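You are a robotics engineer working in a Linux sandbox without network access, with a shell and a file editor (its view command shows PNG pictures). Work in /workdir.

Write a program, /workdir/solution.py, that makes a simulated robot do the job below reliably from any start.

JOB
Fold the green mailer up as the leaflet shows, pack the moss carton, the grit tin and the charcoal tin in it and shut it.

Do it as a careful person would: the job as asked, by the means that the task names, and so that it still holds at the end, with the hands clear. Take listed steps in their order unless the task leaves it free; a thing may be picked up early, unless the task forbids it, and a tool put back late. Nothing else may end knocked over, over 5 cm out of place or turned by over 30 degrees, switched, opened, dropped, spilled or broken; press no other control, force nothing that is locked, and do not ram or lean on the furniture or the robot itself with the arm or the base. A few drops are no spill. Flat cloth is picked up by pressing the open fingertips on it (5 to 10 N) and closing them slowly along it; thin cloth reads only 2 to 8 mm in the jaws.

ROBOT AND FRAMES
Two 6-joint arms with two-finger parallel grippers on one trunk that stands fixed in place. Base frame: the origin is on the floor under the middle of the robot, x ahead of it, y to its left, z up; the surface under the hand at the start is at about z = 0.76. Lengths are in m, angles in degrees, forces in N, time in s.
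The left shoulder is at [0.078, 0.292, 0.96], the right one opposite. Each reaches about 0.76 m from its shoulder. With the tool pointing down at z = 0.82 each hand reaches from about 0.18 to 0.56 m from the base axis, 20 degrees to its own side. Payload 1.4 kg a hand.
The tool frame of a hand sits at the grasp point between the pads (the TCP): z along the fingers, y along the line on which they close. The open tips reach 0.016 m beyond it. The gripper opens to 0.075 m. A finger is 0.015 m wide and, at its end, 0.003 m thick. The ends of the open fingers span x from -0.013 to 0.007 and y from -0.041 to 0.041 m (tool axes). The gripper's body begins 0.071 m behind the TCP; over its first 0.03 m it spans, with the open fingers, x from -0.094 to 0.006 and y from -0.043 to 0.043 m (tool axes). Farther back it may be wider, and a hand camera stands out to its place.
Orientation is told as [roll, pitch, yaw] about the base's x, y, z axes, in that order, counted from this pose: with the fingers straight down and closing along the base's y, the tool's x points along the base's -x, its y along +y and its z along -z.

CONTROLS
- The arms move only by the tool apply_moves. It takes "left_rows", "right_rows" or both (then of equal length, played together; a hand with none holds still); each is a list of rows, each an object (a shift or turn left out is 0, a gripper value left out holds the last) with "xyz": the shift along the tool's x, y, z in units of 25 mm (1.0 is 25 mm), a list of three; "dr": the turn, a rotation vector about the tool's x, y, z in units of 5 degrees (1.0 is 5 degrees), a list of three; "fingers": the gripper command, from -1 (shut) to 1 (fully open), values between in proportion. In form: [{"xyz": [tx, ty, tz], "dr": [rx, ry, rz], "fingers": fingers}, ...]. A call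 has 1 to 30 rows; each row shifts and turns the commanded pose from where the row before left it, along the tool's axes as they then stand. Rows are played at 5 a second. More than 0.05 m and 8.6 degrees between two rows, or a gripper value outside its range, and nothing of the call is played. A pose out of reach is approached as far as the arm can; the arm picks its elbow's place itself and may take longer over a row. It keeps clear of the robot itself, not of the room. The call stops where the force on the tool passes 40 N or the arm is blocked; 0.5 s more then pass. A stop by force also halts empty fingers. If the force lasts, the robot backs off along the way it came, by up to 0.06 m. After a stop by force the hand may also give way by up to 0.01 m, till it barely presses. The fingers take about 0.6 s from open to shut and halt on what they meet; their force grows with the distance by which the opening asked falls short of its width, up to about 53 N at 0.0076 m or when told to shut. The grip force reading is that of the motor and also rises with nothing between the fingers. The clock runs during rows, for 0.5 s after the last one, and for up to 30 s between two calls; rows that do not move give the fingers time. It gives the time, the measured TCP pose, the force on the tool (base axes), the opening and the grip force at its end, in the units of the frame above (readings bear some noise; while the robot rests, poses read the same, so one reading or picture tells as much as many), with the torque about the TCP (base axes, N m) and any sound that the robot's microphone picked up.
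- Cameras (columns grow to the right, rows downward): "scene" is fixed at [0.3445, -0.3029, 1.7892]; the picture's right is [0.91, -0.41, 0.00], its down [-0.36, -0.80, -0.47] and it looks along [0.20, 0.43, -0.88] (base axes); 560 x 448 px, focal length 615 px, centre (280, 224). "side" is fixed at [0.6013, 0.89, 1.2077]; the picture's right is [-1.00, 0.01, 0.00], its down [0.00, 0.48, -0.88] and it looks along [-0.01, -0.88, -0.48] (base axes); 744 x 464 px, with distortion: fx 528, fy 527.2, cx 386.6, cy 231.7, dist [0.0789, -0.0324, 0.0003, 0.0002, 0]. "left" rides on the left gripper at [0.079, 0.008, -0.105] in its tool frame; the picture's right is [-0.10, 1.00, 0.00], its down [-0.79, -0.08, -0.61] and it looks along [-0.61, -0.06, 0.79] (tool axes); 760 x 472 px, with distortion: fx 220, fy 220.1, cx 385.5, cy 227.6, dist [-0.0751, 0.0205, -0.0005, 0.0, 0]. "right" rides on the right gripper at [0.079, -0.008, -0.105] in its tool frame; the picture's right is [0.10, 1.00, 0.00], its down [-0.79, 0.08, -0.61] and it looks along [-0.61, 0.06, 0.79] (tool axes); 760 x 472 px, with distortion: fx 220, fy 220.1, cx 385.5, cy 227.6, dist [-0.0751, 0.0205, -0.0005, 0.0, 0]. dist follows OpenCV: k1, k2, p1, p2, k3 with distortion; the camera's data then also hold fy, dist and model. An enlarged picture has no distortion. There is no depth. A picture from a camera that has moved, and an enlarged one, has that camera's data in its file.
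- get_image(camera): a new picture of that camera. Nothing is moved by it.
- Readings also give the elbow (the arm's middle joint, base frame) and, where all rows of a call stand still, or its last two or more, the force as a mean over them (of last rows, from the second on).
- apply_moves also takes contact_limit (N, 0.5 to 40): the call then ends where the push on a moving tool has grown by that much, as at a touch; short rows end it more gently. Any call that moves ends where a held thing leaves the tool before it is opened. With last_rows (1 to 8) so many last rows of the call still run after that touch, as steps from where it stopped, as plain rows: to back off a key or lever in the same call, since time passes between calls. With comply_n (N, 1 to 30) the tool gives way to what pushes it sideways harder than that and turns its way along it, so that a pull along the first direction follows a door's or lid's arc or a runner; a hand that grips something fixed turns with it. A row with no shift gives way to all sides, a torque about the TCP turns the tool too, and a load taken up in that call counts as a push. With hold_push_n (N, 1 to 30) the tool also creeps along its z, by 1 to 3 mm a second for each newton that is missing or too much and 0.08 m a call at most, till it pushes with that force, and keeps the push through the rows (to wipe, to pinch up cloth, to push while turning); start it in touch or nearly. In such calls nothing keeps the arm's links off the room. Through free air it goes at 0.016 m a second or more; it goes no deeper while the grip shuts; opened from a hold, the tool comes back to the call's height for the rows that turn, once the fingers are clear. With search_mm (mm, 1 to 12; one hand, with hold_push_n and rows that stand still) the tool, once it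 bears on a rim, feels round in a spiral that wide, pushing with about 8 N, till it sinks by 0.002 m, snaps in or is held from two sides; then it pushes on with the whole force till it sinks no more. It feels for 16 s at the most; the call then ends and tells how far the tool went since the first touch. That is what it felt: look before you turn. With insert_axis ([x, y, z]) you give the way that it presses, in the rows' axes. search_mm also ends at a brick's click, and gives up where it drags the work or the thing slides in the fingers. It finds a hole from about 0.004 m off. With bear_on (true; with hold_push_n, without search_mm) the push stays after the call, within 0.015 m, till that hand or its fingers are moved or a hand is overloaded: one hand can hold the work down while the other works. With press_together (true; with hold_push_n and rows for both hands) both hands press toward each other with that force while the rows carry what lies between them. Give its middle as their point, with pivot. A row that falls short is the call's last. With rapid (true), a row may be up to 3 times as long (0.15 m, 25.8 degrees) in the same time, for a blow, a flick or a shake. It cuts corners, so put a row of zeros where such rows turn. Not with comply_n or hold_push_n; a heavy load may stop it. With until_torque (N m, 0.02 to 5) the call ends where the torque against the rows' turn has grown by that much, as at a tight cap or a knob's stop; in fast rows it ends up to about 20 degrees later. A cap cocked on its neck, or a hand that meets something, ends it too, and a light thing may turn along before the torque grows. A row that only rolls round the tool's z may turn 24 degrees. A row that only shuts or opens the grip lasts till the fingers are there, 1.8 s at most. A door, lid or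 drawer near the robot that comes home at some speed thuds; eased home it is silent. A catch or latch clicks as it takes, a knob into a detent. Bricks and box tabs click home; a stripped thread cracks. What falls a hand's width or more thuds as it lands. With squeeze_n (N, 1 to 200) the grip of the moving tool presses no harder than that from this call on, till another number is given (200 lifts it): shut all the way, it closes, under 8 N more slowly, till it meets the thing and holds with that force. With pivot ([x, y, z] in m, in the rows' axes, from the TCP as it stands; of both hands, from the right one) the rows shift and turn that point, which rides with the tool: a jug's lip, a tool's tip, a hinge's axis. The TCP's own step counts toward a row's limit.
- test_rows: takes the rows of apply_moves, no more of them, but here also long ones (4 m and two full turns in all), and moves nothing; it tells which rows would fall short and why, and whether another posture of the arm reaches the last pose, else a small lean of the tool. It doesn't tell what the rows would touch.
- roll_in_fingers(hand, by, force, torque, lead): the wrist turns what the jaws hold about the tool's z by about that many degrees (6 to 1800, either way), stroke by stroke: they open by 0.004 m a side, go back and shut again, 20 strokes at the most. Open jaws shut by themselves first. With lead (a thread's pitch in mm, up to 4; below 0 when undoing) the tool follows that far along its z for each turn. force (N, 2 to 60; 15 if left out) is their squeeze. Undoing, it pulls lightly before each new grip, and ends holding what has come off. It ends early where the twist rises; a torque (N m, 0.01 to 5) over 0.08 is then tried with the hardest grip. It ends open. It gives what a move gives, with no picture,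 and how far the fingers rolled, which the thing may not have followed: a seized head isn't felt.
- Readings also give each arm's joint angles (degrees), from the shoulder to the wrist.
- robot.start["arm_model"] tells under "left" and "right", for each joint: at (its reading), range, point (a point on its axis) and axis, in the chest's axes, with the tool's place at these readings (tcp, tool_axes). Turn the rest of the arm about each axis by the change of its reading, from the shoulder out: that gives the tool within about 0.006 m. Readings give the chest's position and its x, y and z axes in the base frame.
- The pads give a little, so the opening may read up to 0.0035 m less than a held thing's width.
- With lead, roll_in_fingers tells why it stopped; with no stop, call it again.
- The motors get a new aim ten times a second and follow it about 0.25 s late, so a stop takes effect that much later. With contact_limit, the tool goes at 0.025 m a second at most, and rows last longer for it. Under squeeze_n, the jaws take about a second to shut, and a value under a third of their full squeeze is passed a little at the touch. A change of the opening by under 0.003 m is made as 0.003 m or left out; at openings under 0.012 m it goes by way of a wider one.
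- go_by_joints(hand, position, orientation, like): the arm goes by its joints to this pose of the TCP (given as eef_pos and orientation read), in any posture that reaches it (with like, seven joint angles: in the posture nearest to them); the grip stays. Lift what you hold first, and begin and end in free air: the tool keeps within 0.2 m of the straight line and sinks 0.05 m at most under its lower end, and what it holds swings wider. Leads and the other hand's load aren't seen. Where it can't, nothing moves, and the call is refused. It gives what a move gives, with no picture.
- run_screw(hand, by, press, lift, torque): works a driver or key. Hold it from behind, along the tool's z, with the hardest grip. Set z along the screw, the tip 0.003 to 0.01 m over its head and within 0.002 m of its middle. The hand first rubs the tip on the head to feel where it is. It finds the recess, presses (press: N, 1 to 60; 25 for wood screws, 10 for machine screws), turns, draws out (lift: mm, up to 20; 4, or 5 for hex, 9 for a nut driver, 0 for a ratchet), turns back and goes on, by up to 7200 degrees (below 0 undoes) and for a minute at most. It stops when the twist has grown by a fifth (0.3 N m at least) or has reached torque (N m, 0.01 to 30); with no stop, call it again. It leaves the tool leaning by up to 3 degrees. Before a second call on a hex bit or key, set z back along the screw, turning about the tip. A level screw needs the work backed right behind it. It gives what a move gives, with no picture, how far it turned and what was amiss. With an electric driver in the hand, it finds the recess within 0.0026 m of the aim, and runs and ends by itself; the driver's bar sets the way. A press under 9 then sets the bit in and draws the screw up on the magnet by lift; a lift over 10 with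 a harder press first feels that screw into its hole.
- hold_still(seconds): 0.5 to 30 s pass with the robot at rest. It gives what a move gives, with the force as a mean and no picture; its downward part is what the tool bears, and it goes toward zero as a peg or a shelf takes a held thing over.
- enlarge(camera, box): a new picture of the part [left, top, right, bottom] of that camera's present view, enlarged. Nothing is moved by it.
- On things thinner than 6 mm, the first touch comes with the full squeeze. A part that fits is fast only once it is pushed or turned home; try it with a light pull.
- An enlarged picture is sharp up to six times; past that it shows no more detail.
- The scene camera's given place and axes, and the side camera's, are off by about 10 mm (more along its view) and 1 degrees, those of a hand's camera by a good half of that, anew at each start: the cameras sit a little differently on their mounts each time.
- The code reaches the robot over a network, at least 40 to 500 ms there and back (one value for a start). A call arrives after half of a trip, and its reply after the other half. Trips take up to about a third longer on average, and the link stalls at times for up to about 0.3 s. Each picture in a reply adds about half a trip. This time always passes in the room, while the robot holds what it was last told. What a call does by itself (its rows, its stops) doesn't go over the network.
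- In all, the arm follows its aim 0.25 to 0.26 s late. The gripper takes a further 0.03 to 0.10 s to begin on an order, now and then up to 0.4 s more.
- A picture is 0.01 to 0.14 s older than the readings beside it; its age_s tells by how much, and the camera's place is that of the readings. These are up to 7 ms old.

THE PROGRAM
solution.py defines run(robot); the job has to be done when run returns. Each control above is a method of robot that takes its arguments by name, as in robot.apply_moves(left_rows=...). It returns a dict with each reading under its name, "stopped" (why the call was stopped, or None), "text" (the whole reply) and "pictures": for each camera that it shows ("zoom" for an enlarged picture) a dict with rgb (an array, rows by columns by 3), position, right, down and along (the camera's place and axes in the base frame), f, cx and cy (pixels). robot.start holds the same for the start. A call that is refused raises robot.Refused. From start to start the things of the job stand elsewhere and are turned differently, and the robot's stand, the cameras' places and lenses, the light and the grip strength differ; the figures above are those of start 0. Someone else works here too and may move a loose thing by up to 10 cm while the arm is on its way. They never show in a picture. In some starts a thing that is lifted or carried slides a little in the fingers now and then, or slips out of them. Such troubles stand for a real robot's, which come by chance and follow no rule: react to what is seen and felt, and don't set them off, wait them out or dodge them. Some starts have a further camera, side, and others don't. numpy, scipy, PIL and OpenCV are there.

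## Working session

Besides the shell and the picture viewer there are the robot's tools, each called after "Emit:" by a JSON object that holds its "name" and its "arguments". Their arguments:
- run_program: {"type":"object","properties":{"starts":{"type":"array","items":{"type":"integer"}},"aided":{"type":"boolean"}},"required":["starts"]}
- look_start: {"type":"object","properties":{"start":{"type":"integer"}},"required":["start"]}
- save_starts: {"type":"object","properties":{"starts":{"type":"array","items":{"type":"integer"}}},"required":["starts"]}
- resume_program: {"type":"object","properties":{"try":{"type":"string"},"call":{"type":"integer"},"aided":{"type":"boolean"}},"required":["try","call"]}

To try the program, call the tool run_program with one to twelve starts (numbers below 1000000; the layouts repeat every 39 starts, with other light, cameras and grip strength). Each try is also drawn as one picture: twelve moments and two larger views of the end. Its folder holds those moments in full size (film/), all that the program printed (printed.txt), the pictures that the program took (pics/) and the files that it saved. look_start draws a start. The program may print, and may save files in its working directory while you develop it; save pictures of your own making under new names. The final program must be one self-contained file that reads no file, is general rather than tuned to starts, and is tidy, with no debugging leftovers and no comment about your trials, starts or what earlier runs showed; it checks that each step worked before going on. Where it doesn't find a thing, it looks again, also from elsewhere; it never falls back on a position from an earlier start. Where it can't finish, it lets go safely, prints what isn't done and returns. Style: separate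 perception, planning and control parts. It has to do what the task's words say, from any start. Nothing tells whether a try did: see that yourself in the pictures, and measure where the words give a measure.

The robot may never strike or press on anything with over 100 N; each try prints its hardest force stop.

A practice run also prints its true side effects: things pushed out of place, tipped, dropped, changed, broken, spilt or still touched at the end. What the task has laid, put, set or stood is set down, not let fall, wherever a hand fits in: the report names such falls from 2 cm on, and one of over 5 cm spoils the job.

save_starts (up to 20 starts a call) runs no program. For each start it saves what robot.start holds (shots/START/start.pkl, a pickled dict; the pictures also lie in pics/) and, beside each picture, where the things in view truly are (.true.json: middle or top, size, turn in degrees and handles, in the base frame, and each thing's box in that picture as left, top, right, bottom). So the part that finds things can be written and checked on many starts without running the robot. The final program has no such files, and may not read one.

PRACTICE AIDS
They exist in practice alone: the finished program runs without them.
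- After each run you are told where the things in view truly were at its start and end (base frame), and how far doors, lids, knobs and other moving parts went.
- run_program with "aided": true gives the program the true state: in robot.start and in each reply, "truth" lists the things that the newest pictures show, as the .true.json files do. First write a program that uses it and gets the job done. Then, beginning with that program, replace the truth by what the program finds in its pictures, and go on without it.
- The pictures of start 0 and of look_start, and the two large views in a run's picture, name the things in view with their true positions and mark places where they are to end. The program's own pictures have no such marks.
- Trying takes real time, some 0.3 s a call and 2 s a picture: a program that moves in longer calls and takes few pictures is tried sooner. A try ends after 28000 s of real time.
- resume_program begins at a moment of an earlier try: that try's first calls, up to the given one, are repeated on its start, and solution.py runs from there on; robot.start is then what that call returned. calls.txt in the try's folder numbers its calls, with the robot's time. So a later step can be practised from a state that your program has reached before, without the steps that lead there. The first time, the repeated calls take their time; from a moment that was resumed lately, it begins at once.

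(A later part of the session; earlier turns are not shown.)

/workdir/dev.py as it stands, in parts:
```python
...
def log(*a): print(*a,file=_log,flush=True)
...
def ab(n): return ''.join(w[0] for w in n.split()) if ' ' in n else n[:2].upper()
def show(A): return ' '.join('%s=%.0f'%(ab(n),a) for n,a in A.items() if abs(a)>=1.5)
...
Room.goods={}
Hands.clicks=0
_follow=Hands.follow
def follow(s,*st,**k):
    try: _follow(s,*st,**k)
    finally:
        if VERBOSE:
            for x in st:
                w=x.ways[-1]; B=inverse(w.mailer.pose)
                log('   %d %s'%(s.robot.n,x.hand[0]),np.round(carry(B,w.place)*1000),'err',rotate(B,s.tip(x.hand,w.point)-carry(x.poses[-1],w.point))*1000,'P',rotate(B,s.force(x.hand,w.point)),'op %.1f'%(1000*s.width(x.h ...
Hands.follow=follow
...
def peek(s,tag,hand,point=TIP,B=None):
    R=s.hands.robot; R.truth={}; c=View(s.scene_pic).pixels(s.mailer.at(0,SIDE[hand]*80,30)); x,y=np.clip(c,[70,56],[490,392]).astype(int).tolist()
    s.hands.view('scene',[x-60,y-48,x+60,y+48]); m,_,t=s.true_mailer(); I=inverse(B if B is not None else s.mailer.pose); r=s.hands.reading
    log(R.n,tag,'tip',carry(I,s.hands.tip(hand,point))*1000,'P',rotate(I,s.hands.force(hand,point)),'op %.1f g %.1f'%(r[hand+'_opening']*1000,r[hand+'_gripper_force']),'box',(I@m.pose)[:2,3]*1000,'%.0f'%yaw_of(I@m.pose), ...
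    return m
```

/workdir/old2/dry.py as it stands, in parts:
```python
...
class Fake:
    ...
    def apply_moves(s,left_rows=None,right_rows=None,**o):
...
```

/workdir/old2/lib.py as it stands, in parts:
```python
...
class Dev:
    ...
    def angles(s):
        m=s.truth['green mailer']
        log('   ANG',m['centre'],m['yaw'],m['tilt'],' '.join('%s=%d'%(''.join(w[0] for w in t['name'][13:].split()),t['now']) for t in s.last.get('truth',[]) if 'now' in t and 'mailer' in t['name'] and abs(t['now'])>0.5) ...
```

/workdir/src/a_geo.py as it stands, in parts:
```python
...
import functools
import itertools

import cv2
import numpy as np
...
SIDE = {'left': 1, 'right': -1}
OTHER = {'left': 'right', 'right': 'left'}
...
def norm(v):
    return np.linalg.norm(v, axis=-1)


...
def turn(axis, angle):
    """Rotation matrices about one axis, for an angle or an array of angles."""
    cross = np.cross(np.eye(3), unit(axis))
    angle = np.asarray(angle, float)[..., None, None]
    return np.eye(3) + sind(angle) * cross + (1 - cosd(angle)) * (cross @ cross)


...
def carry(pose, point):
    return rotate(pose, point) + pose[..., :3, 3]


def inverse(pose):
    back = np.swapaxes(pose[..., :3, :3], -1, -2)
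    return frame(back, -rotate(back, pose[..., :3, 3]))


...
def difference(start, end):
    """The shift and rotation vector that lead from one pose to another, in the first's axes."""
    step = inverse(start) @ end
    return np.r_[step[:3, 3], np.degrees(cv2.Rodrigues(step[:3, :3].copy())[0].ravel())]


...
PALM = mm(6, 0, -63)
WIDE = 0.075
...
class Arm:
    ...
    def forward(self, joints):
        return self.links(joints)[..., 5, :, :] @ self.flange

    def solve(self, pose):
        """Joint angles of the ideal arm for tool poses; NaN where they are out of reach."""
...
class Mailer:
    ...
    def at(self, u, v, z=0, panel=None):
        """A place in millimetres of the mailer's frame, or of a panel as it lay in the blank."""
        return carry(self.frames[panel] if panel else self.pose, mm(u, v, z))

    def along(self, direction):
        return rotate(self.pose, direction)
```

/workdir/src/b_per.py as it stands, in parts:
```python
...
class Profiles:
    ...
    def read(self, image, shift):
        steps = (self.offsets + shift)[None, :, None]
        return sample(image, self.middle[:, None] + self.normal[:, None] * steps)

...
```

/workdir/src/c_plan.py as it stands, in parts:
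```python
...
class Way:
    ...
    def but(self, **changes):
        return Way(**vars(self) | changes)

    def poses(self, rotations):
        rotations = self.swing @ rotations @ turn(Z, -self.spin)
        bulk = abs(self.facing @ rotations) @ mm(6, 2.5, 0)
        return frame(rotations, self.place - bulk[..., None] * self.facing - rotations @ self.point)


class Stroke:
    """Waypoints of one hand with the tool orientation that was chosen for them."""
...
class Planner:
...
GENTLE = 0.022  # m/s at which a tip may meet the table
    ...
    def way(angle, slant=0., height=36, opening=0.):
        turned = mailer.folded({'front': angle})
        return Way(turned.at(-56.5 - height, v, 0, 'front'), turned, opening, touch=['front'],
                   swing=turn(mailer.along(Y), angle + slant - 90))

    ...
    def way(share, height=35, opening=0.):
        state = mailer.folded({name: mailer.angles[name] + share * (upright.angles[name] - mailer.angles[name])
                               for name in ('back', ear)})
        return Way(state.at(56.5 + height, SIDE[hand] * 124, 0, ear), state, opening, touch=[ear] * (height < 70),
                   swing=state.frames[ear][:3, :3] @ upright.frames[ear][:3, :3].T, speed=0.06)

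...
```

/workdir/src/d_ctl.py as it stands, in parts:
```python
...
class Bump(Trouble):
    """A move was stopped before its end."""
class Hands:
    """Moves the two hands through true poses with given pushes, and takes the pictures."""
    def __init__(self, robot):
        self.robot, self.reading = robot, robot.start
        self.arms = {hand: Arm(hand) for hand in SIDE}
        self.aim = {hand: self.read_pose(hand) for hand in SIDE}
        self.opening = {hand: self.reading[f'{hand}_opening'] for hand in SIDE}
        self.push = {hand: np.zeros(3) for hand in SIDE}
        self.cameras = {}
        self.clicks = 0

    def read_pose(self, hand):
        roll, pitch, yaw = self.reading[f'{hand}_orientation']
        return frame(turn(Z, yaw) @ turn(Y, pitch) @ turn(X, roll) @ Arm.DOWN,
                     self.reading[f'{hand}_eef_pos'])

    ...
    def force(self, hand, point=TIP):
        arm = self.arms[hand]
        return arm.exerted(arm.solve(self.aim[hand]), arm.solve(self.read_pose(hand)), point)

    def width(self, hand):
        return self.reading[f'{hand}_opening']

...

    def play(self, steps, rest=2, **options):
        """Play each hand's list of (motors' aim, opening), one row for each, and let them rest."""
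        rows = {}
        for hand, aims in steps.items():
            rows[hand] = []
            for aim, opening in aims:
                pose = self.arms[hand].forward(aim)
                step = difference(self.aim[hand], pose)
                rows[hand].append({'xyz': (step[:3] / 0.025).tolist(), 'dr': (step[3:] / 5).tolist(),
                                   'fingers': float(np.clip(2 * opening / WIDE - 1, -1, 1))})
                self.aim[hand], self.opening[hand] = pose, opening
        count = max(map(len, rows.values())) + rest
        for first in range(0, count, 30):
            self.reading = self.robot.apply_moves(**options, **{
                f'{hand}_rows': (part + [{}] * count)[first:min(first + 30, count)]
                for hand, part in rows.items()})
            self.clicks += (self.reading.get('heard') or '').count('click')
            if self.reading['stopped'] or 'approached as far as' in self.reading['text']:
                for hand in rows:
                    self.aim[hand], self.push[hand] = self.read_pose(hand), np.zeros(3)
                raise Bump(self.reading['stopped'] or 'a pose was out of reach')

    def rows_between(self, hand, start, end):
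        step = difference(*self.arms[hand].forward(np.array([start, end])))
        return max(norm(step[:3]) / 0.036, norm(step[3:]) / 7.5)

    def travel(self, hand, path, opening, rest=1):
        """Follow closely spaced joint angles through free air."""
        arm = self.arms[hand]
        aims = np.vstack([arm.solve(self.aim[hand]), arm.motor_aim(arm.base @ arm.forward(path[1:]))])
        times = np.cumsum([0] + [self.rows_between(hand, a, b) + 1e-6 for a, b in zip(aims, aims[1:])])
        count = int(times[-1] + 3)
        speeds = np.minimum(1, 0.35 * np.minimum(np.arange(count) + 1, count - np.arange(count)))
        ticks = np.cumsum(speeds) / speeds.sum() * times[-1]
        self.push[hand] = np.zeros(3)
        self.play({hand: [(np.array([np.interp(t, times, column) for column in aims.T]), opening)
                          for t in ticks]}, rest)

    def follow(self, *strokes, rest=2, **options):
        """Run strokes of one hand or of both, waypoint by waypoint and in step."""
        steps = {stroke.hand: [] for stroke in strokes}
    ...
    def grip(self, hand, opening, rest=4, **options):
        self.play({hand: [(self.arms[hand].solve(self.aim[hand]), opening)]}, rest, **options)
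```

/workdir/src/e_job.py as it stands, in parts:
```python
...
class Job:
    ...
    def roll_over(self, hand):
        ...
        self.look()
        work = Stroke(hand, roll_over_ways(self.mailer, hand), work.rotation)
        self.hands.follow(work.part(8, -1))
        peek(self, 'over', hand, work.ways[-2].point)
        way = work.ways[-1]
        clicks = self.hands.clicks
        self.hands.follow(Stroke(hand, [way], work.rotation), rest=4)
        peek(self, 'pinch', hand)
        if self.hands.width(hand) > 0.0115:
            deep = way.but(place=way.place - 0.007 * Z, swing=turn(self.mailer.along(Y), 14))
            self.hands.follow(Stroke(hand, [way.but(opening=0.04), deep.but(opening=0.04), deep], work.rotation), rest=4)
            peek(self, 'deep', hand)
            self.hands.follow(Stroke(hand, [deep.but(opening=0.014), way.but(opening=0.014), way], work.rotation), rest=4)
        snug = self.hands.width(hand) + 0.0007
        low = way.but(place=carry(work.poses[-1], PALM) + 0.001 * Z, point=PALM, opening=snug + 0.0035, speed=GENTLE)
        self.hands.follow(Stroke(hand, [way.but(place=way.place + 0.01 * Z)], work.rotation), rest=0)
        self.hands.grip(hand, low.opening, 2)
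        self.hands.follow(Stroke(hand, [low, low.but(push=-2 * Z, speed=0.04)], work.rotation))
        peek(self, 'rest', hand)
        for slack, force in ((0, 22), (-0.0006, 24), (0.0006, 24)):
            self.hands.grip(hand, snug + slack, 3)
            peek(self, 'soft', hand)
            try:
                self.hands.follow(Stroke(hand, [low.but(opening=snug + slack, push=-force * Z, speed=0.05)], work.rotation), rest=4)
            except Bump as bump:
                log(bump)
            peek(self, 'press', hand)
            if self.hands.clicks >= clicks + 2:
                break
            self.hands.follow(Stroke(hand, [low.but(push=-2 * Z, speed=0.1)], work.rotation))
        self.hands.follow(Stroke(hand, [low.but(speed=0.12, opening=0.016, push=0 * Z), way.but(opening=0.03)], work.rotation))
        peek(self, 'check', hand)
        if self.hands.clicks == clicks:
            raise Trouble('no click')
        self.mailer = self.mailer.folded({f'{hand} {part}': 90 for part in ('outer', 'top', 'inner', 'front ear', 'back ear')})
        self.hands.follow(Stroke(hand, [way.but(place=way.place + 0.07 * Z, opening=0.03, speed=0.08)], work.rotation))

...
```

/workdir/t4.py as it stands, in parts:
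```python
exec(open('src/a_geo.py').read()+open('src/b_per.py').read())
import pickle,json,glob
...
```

```bash
cd /workdir && ./pr | sed -n '20,$p'
```

```text
202 406s LOOK [413. 76.] 8 tilt 1 FR=89 BA=91 lfe=77 lbe=90 rfe=89 rbe=89 ro=86 rt=66 ri=35 rw=-3 ?LI,TU,li
 203 r [ 20. -72. 22.] err [ 8. 0.2 10. ] P [ 0.9 -1.1 -3.8] op 27.2
204 over tip [ 28. -71.6 31.6] P [ 0.9 -1.1 -3.8] op 27.2 g 0.5 box [-0.9 1.1] 1 FR=90 BA=90 rfe=89 rbe=90 ro=89 rt=72 ri=88
 205 r [ 20. -90. 16.] err [ 5.7 1.4 11.5] P [ 1.5 0.5 -3.3] op 8.5
206 pinch tip [ 25.7 -88.5 27.5] P [ 1.5 0.5 -3.3] op 8.5 g 54.6 box [-1. 0.1] 1 FR=89 BA=91 rfe=90 rbe=90 ro=90 rt=76 ri=104
 207 r [ 20. -90. 26.] err [5.8 1.5 2. ] P [-1.8 -0.2 0.4] op 8.5
 209 r [-39. -91. 70.] err [-0.1 0.5 0. ] P [ 0.3 -0.1 -2.3] op 12.5
210 rest tip [ 19.7 -89.3 16.9] P [ 0.5 -0.1 -1.7] op 12.5 g 0.4 box [-1. 0.1] 1 FR=89 BA=91 rfe=90 rbe=90 ro=90 rt=76 ri=103
212 soft tip [ 19.5 -88.8 16.9] P [ 0.8 -0.1 -2.3] op 9.5 g 1.9 box [-1. 0.1] 1 FR=89 BA=91 rfe=90 rbe=90 ro=90 rt=77 ri=103
 KEY 213 heard click, click
 TXT 213 heard: click, click
 213 r [-39. -91. 70.] err [0.2 0.7 1.7] P [ -1. -1. -22.] op 9.5
214 press tip [ 20.5 -89.3 19. ] P [ 1.8 -1.2 -17.2] op 9.5 g 2.1 box [-1. 0.1] 1 FR=89 BA=91 rfe=90 rbe=90 ro=90 rt=85 ri=96
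 215 r [ 20. -90. 16.] err [-0. 3. -0.] P [ 0.4 -0.3 -1. ] op 30.5
216 check tip [ 20. -86.9 16. ] P [ 0.4 -0.3 -1. ] op 30.5 g 0.1 box [-1. 0.1] 1 FR=89 BA=91 rfe=90 rbe=90 ro=90 rt=85 ri=94
 217 r [ 20. -90. 86.] err [-1.9 0.9 -4.5] P [-0.3 -0.2 0.5] op 30.5
 218 l [21. 91. 35.] err [ 1.6 -1.7 4.6] P [ 2.4 -0.5 -3.7] op 2.0
 220 l [18. 91. 84.] err [-2.4 0.7 -1.5] P [ 1.3 -0.3 -1.8] op 32.0
== left_side 221 435s
225 435s LOOK [411. 76.] 8 tilt 0 FR=89 BA=91 lfe=77 lbe=76 rfe=90 rbe=90 ro=90 rt=85 ri=94 ?lfe,lo,lt,li,lw
 227 r [ 0. -90. 32.] err [ 1. -0.7 2.4] P [ 0.6 0.3 -1. ] op 40.5
 229 r [ -0. -90. 32.] err [1.8 5.1 2.4] P [ 2.7 -0.1 -5.5] op 8.8
233 444s LOOK [410. -48.] 0 tilt 1 FR=89 BA=91 lfe=77 lbe=76 rfe=90 rbe=90 ro=90 rt=85 ri=95 ?TU,lbe,lo,lt,li,lw
 235 r [ -0. -90. 32.] err [1.6 4. 2.1] P [ 0.6 -0. -1. ] op 8.8
 236 l [ 0. 194. -58.] err [0.6 0.9 4.1] P [-0.1 -0.4 -0.4] op 0.0
 237 r [ -0. -90. 32.] err [1. 3.1 2.4] P [ 0.2 -0.5 -0.6] op 8.8
 238 r [ -0. -90. 32.] err [1.5 2.9 3.8] P [ 1. -0.5 -14.6] op 8.8
 239 l [ 0. 175. 55.] err [-2.6 -0.5 -2.6] P [0.6 0.5 1. ] op 0.0
243 461s LOOK [412. -53.] -1 tilt 0 FR=88 BA=88 lfe=82 lbe=76 lo=37 rfe=90 rbe=90 ro=90 rt=85 ri=95 ?LI,TU,lbe,lw
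== left_over 243 461s
 245 l [20. 56. 70.] err [-4.1 3.7 -2.3] P [ 1.4 -0.7 -4.4] op 44.0
248 472s LOOK [412. -53.] -1 tilt 0 FR=87 BA=88 lfe=89 lbe=89 lo=84 lt=94 li=11 rfe=90 rbe=90 ro=90 rt=85 ri=95 ?LI,TU,rw
 249 l [20. 72. 22.] err [ 6.8 -1. 10.6] P [ 1.5 0.8 -4.5] op 27.5
250 over tip [26.8 70.8 32.3] P [ 1.5 0.8 -4.5] op 27.5 g 0.5 box [ 0. -1.] -0 FR=87 BA=88 lfe=89 lbe=89 lo=89 lt=98 li=59
 251 l [20. 90. 16.] err [ 5.2 -6.2 15. ] P [ 0.7 0.3 -1.5] op 19.8
252 pinch tip [25.2 83.7 31. ] P [ 0.7 0.3 -1.5] op 19.8 g 53.9 box [ 0. -1.] -1 FR=88 BA=88 lfe=89 lbe=89 lo=89 lt=92 li=71
 253 l [20. 90. 9.] err [ 4.6 -1.3 9.1] P [ 0.9 -0.9 -4.2] op 8.5
254 deep tip [24.6 88.6 18.1] P [ 0.9 -0.9 -4.2] op 8.5 g 54.9 box [ 1. -2.] -1 FR=87 BA=87 lfe=90 lbe=90 lo=90 lt=71 li=109
 255 l [20. 90. 16.] err [ 3. -2.2 3.1] P [ 0.6 -0.2 -1.2] op 8.5
 256 l [20. 90. 26.] err [ 2.1 -1.9 -4.1] P [-1.4 0.5 1. ] op 8.5
 258 l [-39. 90. 70.] err [ 0. -2.6 3.6] P [ 1. -0.2 -4.3] op 13.0
259 rest tip [20.5 86.9 21.2] P [ 1.6 -0.1 -3.9] op 13.0 g 2.7 box [ 0. -1.] -0 FR=87 BA=86 lfe=90 lbe=90 lo=90 lt=70 li=106
 TXT 260 stopped in row 2 (left hand): the held thing left the tool; the commanded pose is now the measured one
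FAILED Bump('stopped in row 2 (left hand): the held thing left the tool; the commanded pose is now the measured one') ['left_over', 'roll_over', 'grip', 'play']
263 490s LOOK [414. -54.] -1 tilt 1 FR=87 BA=86 lfe=90 lbe=90 lo=90 lt=70 li=110 rfe=90 rbe=90 ro=90 rt=86 ri=95 ?LI,TU,lw,rw
```

```bash
cd /workdir && python3 - <<'EOF'
p='src/d_ctl.py'; s=open(p).read()
old=s[s.index("    def play(self, steps"):s.index("    def rows_between")]
new='''    def play(self, steps, rest=2, **options):
        """Play each hand's list of (motors' aim, opening), one row for each, and let them rest."""
        rows = {}
        for hand, aims in steps.items():
            rows[hand] = []
            for aim, opening in aims:
                pose = self.arms[hand].forward(aim)
                step = difference(self.aim[hand], pose)
                rows[hand].append({'xyz': (step[:3] / 0.025).tolist(), 'dr': (step[3:] / 5).tolist(),
                                   'fingers': float(np.clip(2 * opening / WIDE - 1, -1, 1))})
                self.aim[hand], self.opening[hand] = pose, opening
        count = max(map(len, rows.values())) + rest
        for first in range(0, count, 30):
            self.reading = self.robot.apply_moves(**options, **{
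                f'{hand}_rows': (part + [{}] * count)[first:min(first + 30, count)]
                for hand, part in rows.items()})
            self.clicks += (self.reading.get('heard') or '').count('click')
            reason = self.reading['stopped'] or ''
            if reason or 'approached as far as' in self.reading['text']:
                for hand in rows:
                    self.aim[hand] = self.read_pose(hand)
                stop_log(self)
                if 'left the tool' in reason and not self.laden:
                    done = first + int(re.search(r'row (\\d+)', reason).group(1))
                    return self.resume(steps, done, rest, **options)
                for hand in rows:
                    self.push[hand] = np.zeros(3)
                raise Bump(reason or 'a pose was out of reach')

    def resume(self, steps, done, rest, **options):
        """Go on with steps that were cut short because card slid in the fingers."""
        left = {}
        for hand, aims in steps.items():
            (aim, opening), *later = aims[min(done, len(aims)) - 1:]
            start = self.arms[hand].solve(self.aim[hand])
            count = int(3 * self.rows_between(hand, start, aim)) + 1
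            left[hand] = [(joints, opening) for joints in np.linspace(start, aim, count + 1)[1:]] + later
        self.play(left, rest, **options)

'''
s=s.replace(old,new).replace("        self.clicks = 0\n","        self.clicks = 0\n        self.laden = False\n"); open(p,'w').write(s)
p='src/a_geo.py'; s=open(p).read(); s=s.replace("import itertools\n","import itertools\nimport re\n"); open(p,'w').write(s)
p='dev.py'; s=open(p).read()
s=s.replace("Hands.clicks=0\n","""Hands.clicks=0; Hands.laden=False
def stop_log(s):
    for h in SIDE: log('   STOP',h,'model',s.force(h,np.zeros(3)),'read',-np.array(s.reading[h+'_wrist_force']),'push',s.push[h])
""")
s=s.replace("'op %.1f'%(1000*s.width(x.hand)))","'op %.1f'%(1000*s.width(x.hand)),*(['DRIFT',h,d] for h in SIDE for d in [s.force(h,np.zeros(3))+s.reading[h+'_wrist_force']] if norm(d)>2.5))")
open(p,'w').write(s)
p='src/e_job.py'; s=open(p).read()
old=s[s.index("            try:\n                self.hands.follow(Stroke(hand, [low.but(opening=snug + slack"):s.index("            peek(self, 'press', hand)")]
s=s.replace(old,"            self.hands.follow(Stroke(hand, [low.but(opening=snug + slack, push=-force * Z, speed=0.05)], work.rotation), rest=4)\n")
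s=s.replace("            peek(self, 'soft', hand)\n","").replace("        peek(self, 'rest', hand)\n","").replace("        peek(self, 'check', hand)\n","")
s=s.replace("((0, 22), (-0.0006, 24), (0.0006, 24))","((0, 24), (-0.0006, 25), (0.0006, 25))")
open(p,'w').write(s)
EOF
./mk pack 041_start22 right_ears
```

```text
runs/041_start22/ck_right_ears_174.pkl
```

Emit:
{"name": "resume_program", "arguments": {"try": "041_start22", "call": 174, "aided": true}}

```text
start 22: the program ran to its end; ended at 446 s after 52 calls; force stops 0; side effects: refill left back ear is still touched; refill right inner is still touched; picture: runs/053_start22/film.png
truly, at the start (base frame, m): green mailer middle [0.377, 0.072, 0.721], turned -94.0 degrees; moss carton middle [0.384, -0.323, 0.736], turned 15.0 degrees; green mailer inside top [0.381, 0.072, 0.723], turned -94.0 degrees; grit tin middle [0.359, -0.245, 0.735], turned 23.0 degrees; charcoal tin middle [0.409, -0.401, 0.736], turned 22.0 degrees; green mailer right front ear middle [0.281, -0.036, 0.721], turned to -0.0 degrees (shut 90.0, open 0.0); green mailer front wall middle [0.288, 0.079, 0.721], turned to 0.0 degrees (shut 90.0, open 0.0); goods tray middle [0.384, -0.323, 0.725], turned 18.0 degrees; green mailer right outer wall middle [0.368, -0.054, 0.721], turned to -0.0 degrees (shut 90.0, open 0.0); green mailer right wall top middle [0.365, -0.089, 0.721], turned to 0.0 degrees (shut 90.0, open 0.0); green mailer right inner wall middle [0.362, -0.124, 0.721], turned to 0.0 degrees (shut 90.0, open 0.0); green mailer right back ear middle [0.456, -0.049, 0.721], turned to 0.0 degrees (shut 90.0, open 0.0); green mailer left front ear middle [0.298, 0.193, 0.721], turned to -0.0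 degrees (shut 90.0, open 0.0); green mailer back wall middle [0.466, 0.065, 0.721], turned to -0.0 degrees (shut 90.0, open 0.0); green mailer left outer wall middle [0.386, 0.198, 0.721], turned to -0.0 degrees (shut 90.0, open 0.0); green mailer left wall top middle [0.389, 0.234, 0.721], turned to 0.0 degrees (shut 90.0, open 0.0)
truly, at the end (base frame, m): green mailer middle [0.406, 0.069, 0.721], turned -81.0 degrees; moss carton middle [0.384, -0.323, 0.736], turned 15.0 degrees; grit tin middle [0.359, -0.245, 0.735], turned 23.0 degrees; charcoal tin middle [0.409, -0.401, 0.736], turned 22.0 degrees; green mailer right outer wall middle [0.421, -0.023, 0.754], turned to 89.3 degrees (shut 90.0, open 0.0); green mailer right inner wall middle [0.419, -0.01, 0.758], turned to 98.4 degrees (shut 90.0, open 0.0); green mailer right back ear middle [0.451, -0.015, 0.752], turned to 89.5 degrees (shut 90.0, open 0.0); green mailer left back ear middle [0.422, 0.163, 0.752], turned to 89.7 degrees (shut 90.0, open 0.0); green mailer right wall top middle [0.42, -0.021, 0.788], turned to 67.4 degrees (shut 90.0, open 0.0); green mailer right front ear middle [0.389, -0.025, 0.753], turned to 89.5 degrees (shut 90.0, open 0.0); green mailer left front ear middle [0.359, 0.158, 0.753], turned to 77.3 degrees (shut 90.0, open 0.0); green mailer left outer wall middle [0.386, 0.194, 0.722], turned to 0.4 degrees (shut 90.0, open 0.0); green mailer left lid wing middle [0.442, 0.182, 0.842], turned to 0.1 degrees (shut 90.0, open 0.0); green mailer left wall top middle [0.381, 0.229, 0.722], turned to 1.1 degrees (shut 90.0, open 0.0); green mailer back wall middle [0.461, 0.078, 0.754], turned to 91.3 degrees (shut 90.0, open 0.0); green mailer right lid wing middle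 [0.475, -0.027, 0.842], turned to 1.0 degrees (shut 90.0, open 0.0)
truly, parts that move: green mailer right front ear turns from 90 (shut) to 0 (open) degrees: -0 at the start, -0 to 89.6 on the way, 89.5 at the end; green mailer front wall turns from 90 (shut) to 0 (open) degrees: 0 at the start, 0 to 89.8 on the way, 89.3 at the end; green mailer right outer wall turns from 90 (shut) to 0 (open) degrees: -0 at the start, -0 to 90 on the way, 89.3 at the end; green mailer right wall top turns from 90 (shut) to 0 (open) degrees: 0 at the start, 0 to 73.8 on the way, 67.4 at the end; green mailer right inner wall turns from 90 (shut) to 0 (open) degrees: 0 at the start, 0 to 111.5 on the way, 98.4 at the end; green mailer right back ear turns from 90 (shut) to 0 (open) degrees: 0 at the start, 0 to 97.5 on the way, 89.5 at the end; green mailer left front ear turns from 90 (shut) to 0 (open) degrees: -0 at the start, -0 to 77.5 on the way, 77.3 at the end; green mailer back wall turns from 90 (shut) to 0 (open) degrees: -0 at the start, -0 to 91.3 on the way, 91.3 at the end
```

```bash
cd /workdir && ./pr | sed -n '20,$p'
```

```text
202 407s LOOK [413. 76.] 8 tilt 1 FR=89 BA=92 lfe=77 lbe=91 rfe=89 rbe=89 ro=85 rt=74 ri=35 ?LI,TU,li
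 203 r [ 20. -72. 22.] err [4.8 1.1 7.7] P [ 2.5 -0.8 -5.1] op 27.5 ['DRIFT', 'right', array([ 1.1, -0. , -2.7])]
204 over tip [ 24.8 -70.6 29.4] P [ 2.5 -0.8 -5.1] op 27.5 g 0.5 box [-1. 0.1] 1 FR=90 BA=91 rfe=89 rbe=89 ro=88 rt=69 ri=91
 205 r [ 20. -90. 16.] err [3.7 0.9 9.7] P [ 2.2 0.7 -4.1] op 8.5 ['DRIFT', 'left', array([ 2.8, 0.5, -1.5])]
206 pinch tip [ 23.7 -89. 25.7] P [ 2.2 0.7 -4.1] op 8.5 g 43.4 box [-1. 0.1] 1 FR=90 BA=91 rfe=90 rbe=90 ro=90 rt=70 ri=110
 207 r [ 20. -90. 26.] err [3.7 0.9 0.2] P [-1. -0. -0.6] op 8.5
 209 r [-39. -91. 70.] err [2. 1.5 3.7] P [ 0.4 0.1 -3.6] op 12.7 ['DRIFT', 'left', array([ 2.7, 0.9, -1.1])]
 211 r [-39. -91. 70.] err [2. 0.6 3.8] P [ -1. -0.7 -25.4] op 9.2 ['DRIFT', 'left', array([ 3.1, 0.3, -2.4])] ['DRIFT', 'right', array([ 2. , -1.9, 3.7])]
212 press tip [ 23.1 -89.9 22. ] P [ 2.2 -1. -19.8] op 9.2 g 5.6 box [-1. 0.1] 1 FR=90 BA=91 rfe=90 rbe=90 ro=90 rt=70 ri=110
 213 r [-39. -91. 70.] err [1.8 1.9 0.6] P [-0.1 -0. -2.7] op 13.2
 215 r [-39. -91. 70.] err [1.7 0.7 3. ] P [ -1.1 -0.8 -26.4] op 9.2 ['DRIFT', 'left', array([ 2.5, 1. , -2.9])] ['DRIFT', 'right', array([ 2.3, -1.6, 3. ])]
216 press tip [ 22.8 -90. 21.2] P [ 2.3 -1.1 -20.7] op 9.2 g 4.3 box [-1. 0.1] 1 FR=90 BA=91 rfe=90 rbe=90 ro=90 rt=70 ri=110
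 217 r [-39. -91. 70.] err [1.8 2.1 0.5] P [-0.4 -0.2 -2.6] op 13.2
 TXT 218 stopped in row 4 (right hand): the held thing left the tool; the commanded pose is now the measured one
 STOP left model [ 2.5 -0.6 -14. ] read [-0.2 0.2 -0.8] push [-0. -0. -8.]
 STOP right model [0. 0. 0.] read [0.1 0.1 0.7] push [-0. -0. -2.]
 220 r [-39. -91. 70.] err [2.7 1.2 3.5] P [ -1.4 -1. -25.5] op 10.0 ['DRIFT', 'left', array([ 2.3, 0.3, -13.2])] ['DRIFT', 'right', array([ 3. , -0.4, 3.8])]
221 press tip [ 23.7 -89. 21.6] P [ 1.7 -1.3 -19.6] op 10.0 g 1.5 box [0.1 1. ] 1 FR=90 BA=91 rfe=90 rbe=90 ro=90 rt=71 ri=108
 222 r [-39. -91. 70.] err [2.6 0.8 1. ] P [-1. -0.1 -1.9] op 11.0 ['DRIFT', 'left', array([ 2.6, -0.8, -12.4])] ['DRIFT', 'right', array([ 2.2, 2.3, -2.5])]
 223 r [ 20. -90. 16.] err [2.5 3. 2.2] P [ 0.2 -0.1 -0.8] op 30.5 ['DRIFT', 'left', array([ 1.9, 0.9, -12. ])]
FAILED Trouble('no click') ['right_over', 'roll_over']
226 446s LOOK [413. 76.] 9 tilt 0 FR=90 BA=91 lfe=77 lbe=90 rfe=90 rbe=90 ro=89 rt=67 ri=98 ?LI,TU,li,rw
```

```bash
cd /workdir && python3 - <<'EOF'
p='src/d_ctl.py'; s=open(p).read()
old=s[s.index("            if reason or 'approached"):s.index("    def rows_between")]
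new='''            if reason or 'approached as far as' in self.reading['text']:
                meant = {hand: [(self.arms[hand].solve(self.aim[hand]), self.opening[hand])] for hand in SIDE}
                for hand in SIDE if reason else rows:
                    self.aim[hand] = self.read_pose(hand)
                stop_log(self)
                if 'left the tool' in reason and not self.laden:
                    done = first + int(re.search(r'row (\\d+)', reason).group(1))
                    return self.resume(meant | steps, done, rest, **options)
                for hand in SIDE if reason else rows:
                    self.push[hand] = np.zeros(3)
                raise Bump(reason or 'a pose was out of reach')

    def resume(self, steps, done, rest, **options):
        """Go on with steps that were cut short because card slid in the fingers."""
        left = {}
        for hand, aims in steps.items():
            (aim, opening), *later = aims[min(done, len(aims)) - 1:]
            start = self.arms[hand].solve(self.aim[hand])
            count = int(3 * self.rows_between(hand, start, aim)) + 1
            left[hand] = [(joints, opening) for joints in np.linspace(start, aim, count + 1)[1:]] + later
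        self.play(left, rest, **options)

'''
s=s.replace(old,new); open(p,'w').write(s)
p='src/e_job.py'; s=open(p).read()
old=s[s.index("        if self.hands.width(hand) > 0.0115:"):s.index("        self.hands.follow(Stroke(hand, [low.but(speed=0.12")]
new='''        if self.hands.width(hand) > 0.0115:
            deep = way.but(place=way.place - 0.007 * Z, swing=turn(self.mailer.along(Y), 14))
            self.hands.follow(Stroke(hand, [way.but(opening=0.04), deep.but(opening=0.04), deep], work.rotation), rest=4)
            peek(self, 'deep', hand)
        low = way.but(place=carry(work.poses[-1], PALM) + 0.001 * Z, point=PALM, opening=0.0125, speed=GENTLE)
        self.hands.grip(hand, low.opening, 2)
        self.hands.follow(Stroke(hand, [low], work.rotation), rest=0)
        for force in (18, 23, 12, 20):
            self.hands.follow(Stroke(hand, [low.but(push=-force * Z, speed=0.06)], work.rotation))
            peek(self, 'load', hand)
            if self.hands.clicks < clicks + 2:
                self.hands.grip(hand, 0.006, 4)
                peek(self, 'shut', hand)
                self.hands.grip(hand, low.opening, 2)
            self.hands.follow(Stroke(hand, [low.but(push=-25 * Z, speed=0.06)], work.rotation))
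            peek(self, 'press', hand)
            if self.hands.clicks >= clicks + 2:
                break
            self.hands.follow(Stroke(hand, [low.but(speed=0.08)], work.rotation))
'''
s=s.replace(old,new); open(p,'w').write(s)
p='dev.py'; s=open(p).read()
s=s.replace("if norm(d)>2.5","if norm(d)>6").replace("show({n:a for n,a in m.angles.items() if ab(n) not in _ and not n.startswith(OTHER[hand])}))","show({n:a for n,a in m.angles.items() if ab(n) not in _ and not n.startswith(OTHER[hand])}),'tab %.1f'%(SIDE[hand]*carry(inverse(m.pose),m.at(0,SIDE[hand]*231,0,hand+' inner'))[1]*1000))")
open(p,'w').write(s)
EOF
./mk pack 041_start22 right_ears
```

```text
runs/041_start22/ck_right_ears_174.pkl
```

Emit:
{"name": "resume_program", "arguments": {"try": "041_start22", "call": 174, "aided": true}}

```text
start 22: the program ran to its end; ended at 595 s after 168 calls; force stops 0; side effects: refill flap is still touched; picture: runs/054_start22/film.png
truly, at the start (base frame, m): green mailer middle [0.377, 0.072, 0.721], turned -94.0 degrees; moss carton middle [0.384, -0.323, 0.736], turned 15.0 degrees; green mailer inside top [0.381, 0.072, 0.723], turned -94.0 degrees; grit tin middle [0.359, -0.245, 0.735], turned 23.0 degrees; charcoal tin middle [0.409, -0.401, 0.736], turned 22.0 degrees; green mailer right front ear middle [0.281, -0.036, 0.721], turned to -0.0 degrees (shut 90.0, open 0.0); green mailer front wall middle [0.288, 0.079, 0.721], turned to 0.0 degrees (shut 90.0, open 0.0); goods tray middle [0.384, -0.323, 0.725], turned 18.0 degrees; green mailer right outer wall middle [0.368, -0.054, 0.721], turned to -0.0 degrees (shut 90.0, open 0.0); green mailer right wall top middle [0.365, -0.089, 0.721], turned to 0.0 degrees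 (shut 90.0, open 0.0); green mailer right inner wall middle [0.362, -0.124, 0.721], turned to 0.0 degrees (shut 90.0, open 0.0); green mailer right back ear middle [0.456, -0.049, 0.721], turned to 0.0 degrees (shut 90.0, open 0.0); green mailer left front ear middle [0.298, 0.193, 0.721], turned to -0.0 degrees (shut 90.0, open 0.0); green mailer back wall middle [0.466, 0.065, 0.721], turned to -0.0 degrees (shut 90.0, open 0.0); green mailer left outer wall middle [0.386, 0.198, 0.721], turned to -0.0 degrees (shut 90.0, open 0.0); green mailer left wall top middle [0.389, 0.234, 0.721], turned to 0.0 degrees (shut 90.0, open 0.0)
truly, at the end (base frame, m): green mailer middle [0.406, -0.063, 0.721], turned -92.0 degrees; moss carton middle [0.41, -0.114, 0.733], turned 4.0 degrees; green mailer inside top [0.41, -0.063, 0.723], turned -92.0 degrees; grit tin middle [0.408, -0.065, 0.732], turned -5.0 degrees; charcoal tin middle [0.421, -0.007, 0.733], turned 161.0 degrees; green mailer left wall top middle [0.409, 0.027, 0.787], turned to 90.1 degrees (shut 90.0, open 0.0); green mailer left inner wall middle [0.409, 0.024, 0.755], turned to 89.3 degrees (shut 90.0, open 0.0); green mailer lid middle [0.467, -0.065, 0.841], turned to -1.8 degrees (shut 90.0, open 0.0); green mailer left outer wall middle [0.409, 0.031, 0.754], turned to 89.6 degrees (shut 90.0, open 0.0); green mailer left front ear middle [0.377, 0.028, 0.753], turned to 89.5 degrees (shut 90.0, open 0.0); green mailer left back ear middle [0.441, 0.026, 0.753], turned to 89.5 degrees (shut 90.0, open 0.0); green mailer front wall middle [0.349, -0.061, 0.754], turned to 89.0 degrees (shut 90.0, open 0.0); green mailer left lid wing middle [0.471, 0.041, 0.841], turned to -1.3 degrees (shut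 90.0, open 0.0); green mailer back wall middle [0.464, -0.065, 0.754], turned to 88.7 degrees (shut 90.0, open 0.0); green mailer right wall top middle [0.404, -0.153, 0.787], turned to 88.5 degrees (shut 90.0, open 0.0); green mailer tuck flap middle [0.471, -0.065, 0.925], turned to 0.8 degrees (shut 90.0, open 0.0)
truly, parts that move: green mailer right front ear turns from 90 (shut) to 0 (open) degrees: -0 at the start, -0 to 89.8 on the way, 89.5 at the end; green mailer front wall turns from 90 (shut) to 0 (open) degrees: 0 at the start, 0 to 89.8 on the way, 89 at the end; green mailer right outer wall turns from 90 (shut) to 0 (open) degrees: -0 at the start, -0 to 90.2 on the way, 89.6 at the end; green mailer right wall top turns from 90 (shut) to 0 (open) degrees: 0 at the start, 0 to 90.1 on the way, 88.5 at the end; green mailer right inner wall turns from 90 (shut) to 0 (open) degrees: 0 at the start, 0 to 106.4 on the way, 90.8 at the end; green mailer right back ear turns from 90 (shut) to 0 (open) degrees: 0 at the start, 0 to 97.9 on the way, 89.5 at the end; green mailer left front ear turns from 90 (shut) to 0 (open) degrees: -0 at the start, -0 to 89.8 on the way, 89.5 at the end; green mailer back wall turns from 90 (shut) to 0 (open) degrees: -0 at the start, -0 to 91.2 on the way, 88.7 at the end
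```

```bash
cd /workdir && ./pr | sed -n '20,$p'
```

```text
202 407s LOOK [414. 75.] 8 tilt 0 FR=89 BA=92 lfe=77 lbe=90 rfe=89 rbe=89 ro=86 rt=70 ri=36 ?LI,TU,li
 203 r [ 20. -72. 22.] err [5.3 0.8 7.5] P [ 1.9 -0.9 -4.6] op 27.5
204 over tip [ 25.3 -70.9 29.2] P [ 1.9 -0.9 -4.6] op 27.5 g 0.6 box [0. 0.] 0 FR=89 BA=92 rfe=89 rbe=90 ro=89 rt=76 ri=85 tab 64.9
 205 r [ 20. -90. 16.] err [ 4.5 1.9 10. ] P [ 1.4 0.4 -3.1] op 8.5
206 pinch tip [ 24.5 -88. 26. ] P [ 1.4 0.4 -3.1] op 8.5 g 54.9 box [0.1 1. ] 1 FR=89 BA=91 rfe=90 rbe=90 ro=90 rt=74 ri=106 tab 86.9
 208 r [-39. -91. 70.] err [2.1 1.3 1.6] P [ 0.2 0.2 -1.3] op 12.5
 KEY 209 heard click, click
 TXT 209 heard: click, click
 209 r [-39. -91. 70.] err [2.3 2.3 2.6] P [ -0.2 -0.6 -19.3] op 12.5
210 load tip [ 22.8 -87.6 20.2] P [ 2. -0.8 -14.9] op 12.5 g 0.1 box [0.1 1. ] 1 FR=89 BA=91 rfe=90 rbe=90 ro=90 rt=82 ri=98 tab 85.7
 211 r [-39. -91. 70.] err [1.7 1.5 1.7] P [ -1.2 -1.1 -25.2] op 12.5
212 press tip [ 22.1 -88.5 19.2] P [ 1.9 -1.4 -19.5] op 12.5 g 0.2 box [0.1 1. ] 1 FR=89 BA=91 rfe=90 rbe=90 ro=90 rt=90 ri=90 tab 86.9
 213 r [ 20. -90. 16.] err [ 0.3 2.3 -0.7] P [ 0.2 -0.2 -0.5] op 29.5
 214 r [ 20. -90. 86.] err [-1.7 0.7 -4.6] P [-0.2 -0.2 0.5] op 29.5
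 215 l [21. 91. 35.] err [ 2.5 -1.5 5.2] P [ 2. -0.5 -3.3] op 2.0
 217 l [18. 91. 84.] err [-2.6 0.3 -1.3] P [ 1.7 -0.3 -2.4] op 32.0
== left_side 218 433s
222 433s LOOK [413. 76.] 8 tilt 0 FR=88 BA=91 lfe=77 lbe=76 rfe=90 rbe=90 ro=90 rt=89 ri=90 ?lfe,lo,lt,li,lw
 224 r [ 0. -90. 32.] err [1.6 0. 2.7] P [ 0.3 0.2 -1. ] op 39.5
 226 r [ -0. -90. 32.] err [1.5 4.1 1. ] P [ 1.7 -0.1 -3.2] op 8.8
230 442s LOOK [409. -49.] 0 tilt 0 FR=88 BA=91 lfe=77 lbe=76 rfe=90 rbe=90 ro=90 rt=89 ri=91 ?TU,lbe,lo,lt,li,lw
 232 r [ -0. -90. 32.] err [1.1 3. 0.9] P [0. 0.2 0.3] op 8.8
 233 l [ 0. 194. -58.] err [1. 0.6 4.5] P [-0.2 -0.1 -0.4] op 0.0
 234 r [ -0. -90. 32.] err [-0. 1.3 1.3] P [ 0.1 -0.2 -0.2] op 8.8
 235 r [ -0. -90. 32.] err [0.3 1.7 2.7] P [ 1.6 -0.3 -15.9] op 8.8
 236 l [ -0. 175. 55.] err [-3.2 -0.6 -3. ] P [-0.3 1. 0.8] op 0.0
240 459s LOOK [410. -54.] -1 tilt 0 FR=88 BA=87 lfe=82 lbe=76 lo=37 rfe=90 rbe=90 ro=90 rt=90 ri=91 ?LI,TU,lbe,lw
== left_over 240 459s
 242 l [20. 56. 70.] err [-1. 3.1 0.1] P [ 1.6 -1.2 -5.2] op 41.5
245 469s LOOK [410. -54.] -1 tilt 0 FR=88 BA=87 lfe=90 lbe=90 lo=90 lt=86 li=11 rfe=90 rbe=90 ro=90 rt=90 ri=91 ?LI,TU,rw
 246 l [20. 72. 22.] err [ 5.2 -0.9 9.3] P [ 2.1 0.6 -4.6] op 27.0
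247 over tip [25.2 70.9 31. ] P [ 2.1 0.6 -4.6] op 27.0 g 0.7 box [0. 0.] -0 FR=88 BA=87 lfe=90 lbe=90 lo=90 lt=99 li=59 tab 61.3
 248 l [20. 90. 16.] err [ 3.6 -5.9 13.7] P [ 0.5 0.5 -0.6] op 20.8 ['DRIFT', 'left', array([-3.9, 6.8, 5.7])]
249 pinch tip [23.6 84. 29.7] P [ 0.5 0.5 -0.6] op 20.8 g 52.3 box [1. 0.] -0 FR=87 BA=87 lfe=89 lbe=89 lo=89 lt=96 li=66 tab 66.3
 250 l [20. 90. 9.] err [ 4.9 -1. 9.3] P [ 1.2 -1. -4.8] op 8.5
251 deep tip [24.9 88.9 18.3] P [ 1.2 -1. -4.8] op 8.5 g 55.0 box [ 1. -2.] -1 FR=87 BA=86 lfe=90 lbe=90 lo=90 lt=69 li=111 tab 87.0
 253 l [-39. 90. 70.] err [ 4.1 -2.7 2.8] P [ 0.1 -0. -0.5] op 13.0
 254 l [-39. 90. 70.] err [ 4.7 -3.8 2.8] P [ -1.1 0.5 -17.9] op 13.0
255 load tip [25.9 85.4 21.2] P [ 0.3 1.1 -12.1] op 13.0 g 3.0 box [ 1. -2.] -1 FR=88 BA=86 lfe=90 lbe=90 lo=90 lt=70 li=106 tab 81.9
257 shut tip [25.9 87. 21.3] P [ 0.4 0.9 -12.3] op 8.8 g 28.6 box [ 1. -2.] -1 FR=87 BA=87 lfe=90 lbe=90 lo=90 lt=70 li=110 tab 86.9
 259 l [-39. 90. 70.] err [ 3.8 -3.3 2.7] P [ -0.8 0.4 -25.7] op 12.5
260 press tip [24.9 86.2 21. ] P [ 1.3 1.2 -17.6] op 12.5 g 0.0 box [ 1. -2.] -1 FR=87 BA=87 lfe=90 lbe=90 lo=90 lt=70 li=108 tab 85.0
 261 l [-39. 90. 70.] err [ 0.4 -1.3 0.7] P [ 0.6 -0.2 -0.9] op 12.7
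 262 l [-39. 90. 70.] err [ 1. -1.4 2.2] P [ 0.4 -0. -24.4] op 12.7
263 load tip [21.2 88.4 19.4] P [ 2.1 0.9 -16.6] op 12.7 g 0.9 box [ 1. -2.] -0 FR=87 BA=87 lfe=90 lbe=90 lo=90 lt=70 li=109 tab 84.9
265 shut tip [21.6 88.4 18.9] P [ 1.2 1.2 -15.2] op 8.8 g 35.3 box [ 1. -2.] -0 FR=87 BA=87 lfe=90 lbe=90 lo=90 lt=76 li=104 tab 86.8
 KEY 266 heard click, click
 TXT 266 heard: click, click
 267 l [-39. 90. 70.] err [ 0.8 -2.7 0.5] P [ -0.2 0.6 -25.3] op 12.5
268 press tip [21. 86.7 17.8] P [ 1.8 1.4 -17.5] op 12.5 g 0.1 box [ 1. -2.] -0 FR=88 BA=89 lfe=90 lbe=90 lo=90 lt=90 li=90 tab 86.5
 269 l [20. 90. 16.] err [ 0.5 -2.6 0.1] P [ 0.7 -0. -0.8] op 30.5
 270 l [20. 90. 86.] err [-1.4 -1.3 -1.9] P [ 1.1 -0.2 -1.1] op 30.5
 271 r [ -0. -90. 32.] err [ 0.8 -0.4 1. ] P [ 2. 0.6 -4.4] op 8.8
 273 r [ -0. -90. 82.] err [-1.4 -0.3 -2.2] P [ 0.5 0.2 -1.4] op 39.8
280 513s LOOK [411. -55.] -1 tilt 0 FR=89 BA=89 lfe=90 lbe=90 lo=90 lt=90 li=90 rfe=90 rbe=90 ro=90 rt=89 ri=91 ?lfe,lbe,li,lw
== pack 280 513s
 283 r [ -14. -261. 13.] err [0.8 1.2 1. ] P [-0.6 -0.1 1.4] op 65.8
 285 r [ -14. -261. 63.] err [-4. 3. -3.2] P [-1.6 -0.4 5.4] op 45.0 ['DRIFT', 'right', array([-4.3, -1.7, 6.5])]
292 528s LOOK [411. -55.] -1 tilt 0 FR=89 BA=89 lfe=90 lbe=90 lo=90 lt=90 li=90 rfe=90 rbe=90 ro=90 rt=89 ri=91 ?lfe,lbe,li,lw
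 goods ('moss', array([ 4.6, -32.9, 88. ]), 0, 0)
 293 r [ 4. -34. 13.] err [-0.4 1.5 1.4] P [ 1.3 0.2 -3. ] op 45.0
 294 r [ 4. -34. 10.] err [-1. 0.5 1.7] P [ 1. 0.1 -3.7] op 45.0
 296 r [ 4. -34. 90.] err [-1.8 -0.3 -3.5] P [-0.4 -0.1 1.3] op 51.0
302 538s LOOK [411. -55.] -1 tilt 0 FR=89 BA=89 lfe=90 lbe=90 lo=90 lt=90 li=90 rfe=90 rbe=90 ro=90 rt=89 ri=91 ?lfe,lbe,li,lw
 goods ('moss', array([ 2.6, -34. , 13. ]), 0, 0)
 304 r [ -41. -184. 13.] err [0.9 1.6 1.2] P [-0.1 0.1 0.2] op 62.0
 306 r [ -41. -184. 63.] err [-5. 0.5 -4.3] P [-1.6 -0.6 5.8] op 41.8
312 553s LOOK [411. -55.] -1 tilt 0 FR=89 BA=89 lfe=90 lbe=90 lo=90 lt=90 li=89 rfe=90 rbe=90 ro=90 rt=89 ri=91 ?TU,rfe,rbe,rw
 goods ('moss', array([ 2.6, -34. , 13. ]), 0, 0) ('grit', array([-0.5, 27. , 84. ]), 0, 1)
 313 r [ 4. 27. 13.] err [-2.7 1.1 -0.3] P [ 1.2 0.2 -2.5] op 41.8
 314 r [ 4. 2. 10.] err [-1. 4.2 1.5] P [ 1.4 -0.1 -5. ] op 41.8
 316 r [ 4. 2. 90.] err [-2.2 0.9 -4. ] P [-0.1 -0.2 0.6] op 46.7
321 563s LOOK [411. -56.] -1 tilt 0 FR=89 BA=89 lfe=90 lbe=90 lo=90 lt=90 li=89 rfe=90 rbe=90 ro=90 rt=89 ri=91 ?TU,lw,rfe,rbe,rw
 goods ('moss', array([ 4.9, -49.9, 13. ]), 6, 0) ('grit', array([ 2.9, 5.1, 12. ]), 1, 0)
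 323 r [ 12. -338. 13.] err [1.1 2.4 2.3] P [-0.1 -0.5 -0.2] op 70.7
 325 r [ 12. -338. 63.] err [-3.6 1.5 -4.2] P [0.1 0.4 1.8] op 49.5
332 583s LOOK [411. -56.] -1 tilt 0 FR=89 BA=89 LI=-3 lfe=90 lbe=90 lo=90 lt=90 li=89 rfe=90 rbe=90 ro=90 rt=89 ri=91 ?rfe,rbe,ri,rw
 goods ('moss', array([ 4.9, -49.9, 13. ]), 6, 0) ('grit', array([ 2.9, 5.1, 13. ]), 1, 0) ('char', array([10.1, 51.2, 86. ]), -20, 0)
 333 r [10. 53. 13.] err [3.1 3.1 6.7] P [ 0.7 0.7 -2.7] op 49.5
 334 r [10. 44. 10.] err [ 4.1 10.7 8.4] P [-0.4 -1. -2.1] op 49.5
 336 r [10. 44. 90.] err [-3.6 0.7 -5.6] P [-1.2 -1.2 3.4] op 56.5
342 594s LOOK [414. -56.] -2 tilt 0 FR=89 BA=89 LI=-2 lfe=90 lbe=90 lo=90 lt=90 li=89 rfe=90 rbe=90 ro=90 rt=88 ri=91 ?rfe,rbe,ri,rw
 goods ('moss', array([ 5.8, -50.8, 13. ]), 6, 0) ('grit', array([ 2.1, -1.9, 12. ]), -3, 0) ('char', array([13. , 56.5, 13. ]), -17, 0)
```

```bash
cd /workdir
ls runs/054_start22 runs/054_start22/pics | tail -40; grep -n "^34[0-9]\|^28[0-1]" runs/054_start22/calls.txt | cut -c1-120
```

```text
357_right.json
357_right.png
358_zoom.json
358_zoom.png
359_zoom.json
359_zoom.png
364_zoom.json
364_zoom.png
365_left.json
365_left.png
366_right.json
366_right.png
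367_zoom.json
367_zoom.png
368_zoom.json
368_zoom.png
375_zoom.json
375_zoom.png
376_left.json
376_left.png
377_right.json
377_right.png
378_zoom.json
378_zoom.png
379_zoom.json
379_zoom.png
380_zoom.json
380_zoom.png
385_zoom.json
385_zoom.png
386_left.json
386_left.png
387_right.json
387_right.png
388_zoom.json
388_zoom.png
389_zoom.json
389_zoom.png
390_zoom.json
390_zoom.png
280:280 514.5 s enlarge
281:281 514.8 s get_image
340:340 594.8 s enlarge
341:341 595.1 s enlarge
342:342 595.4 s enlarge
```

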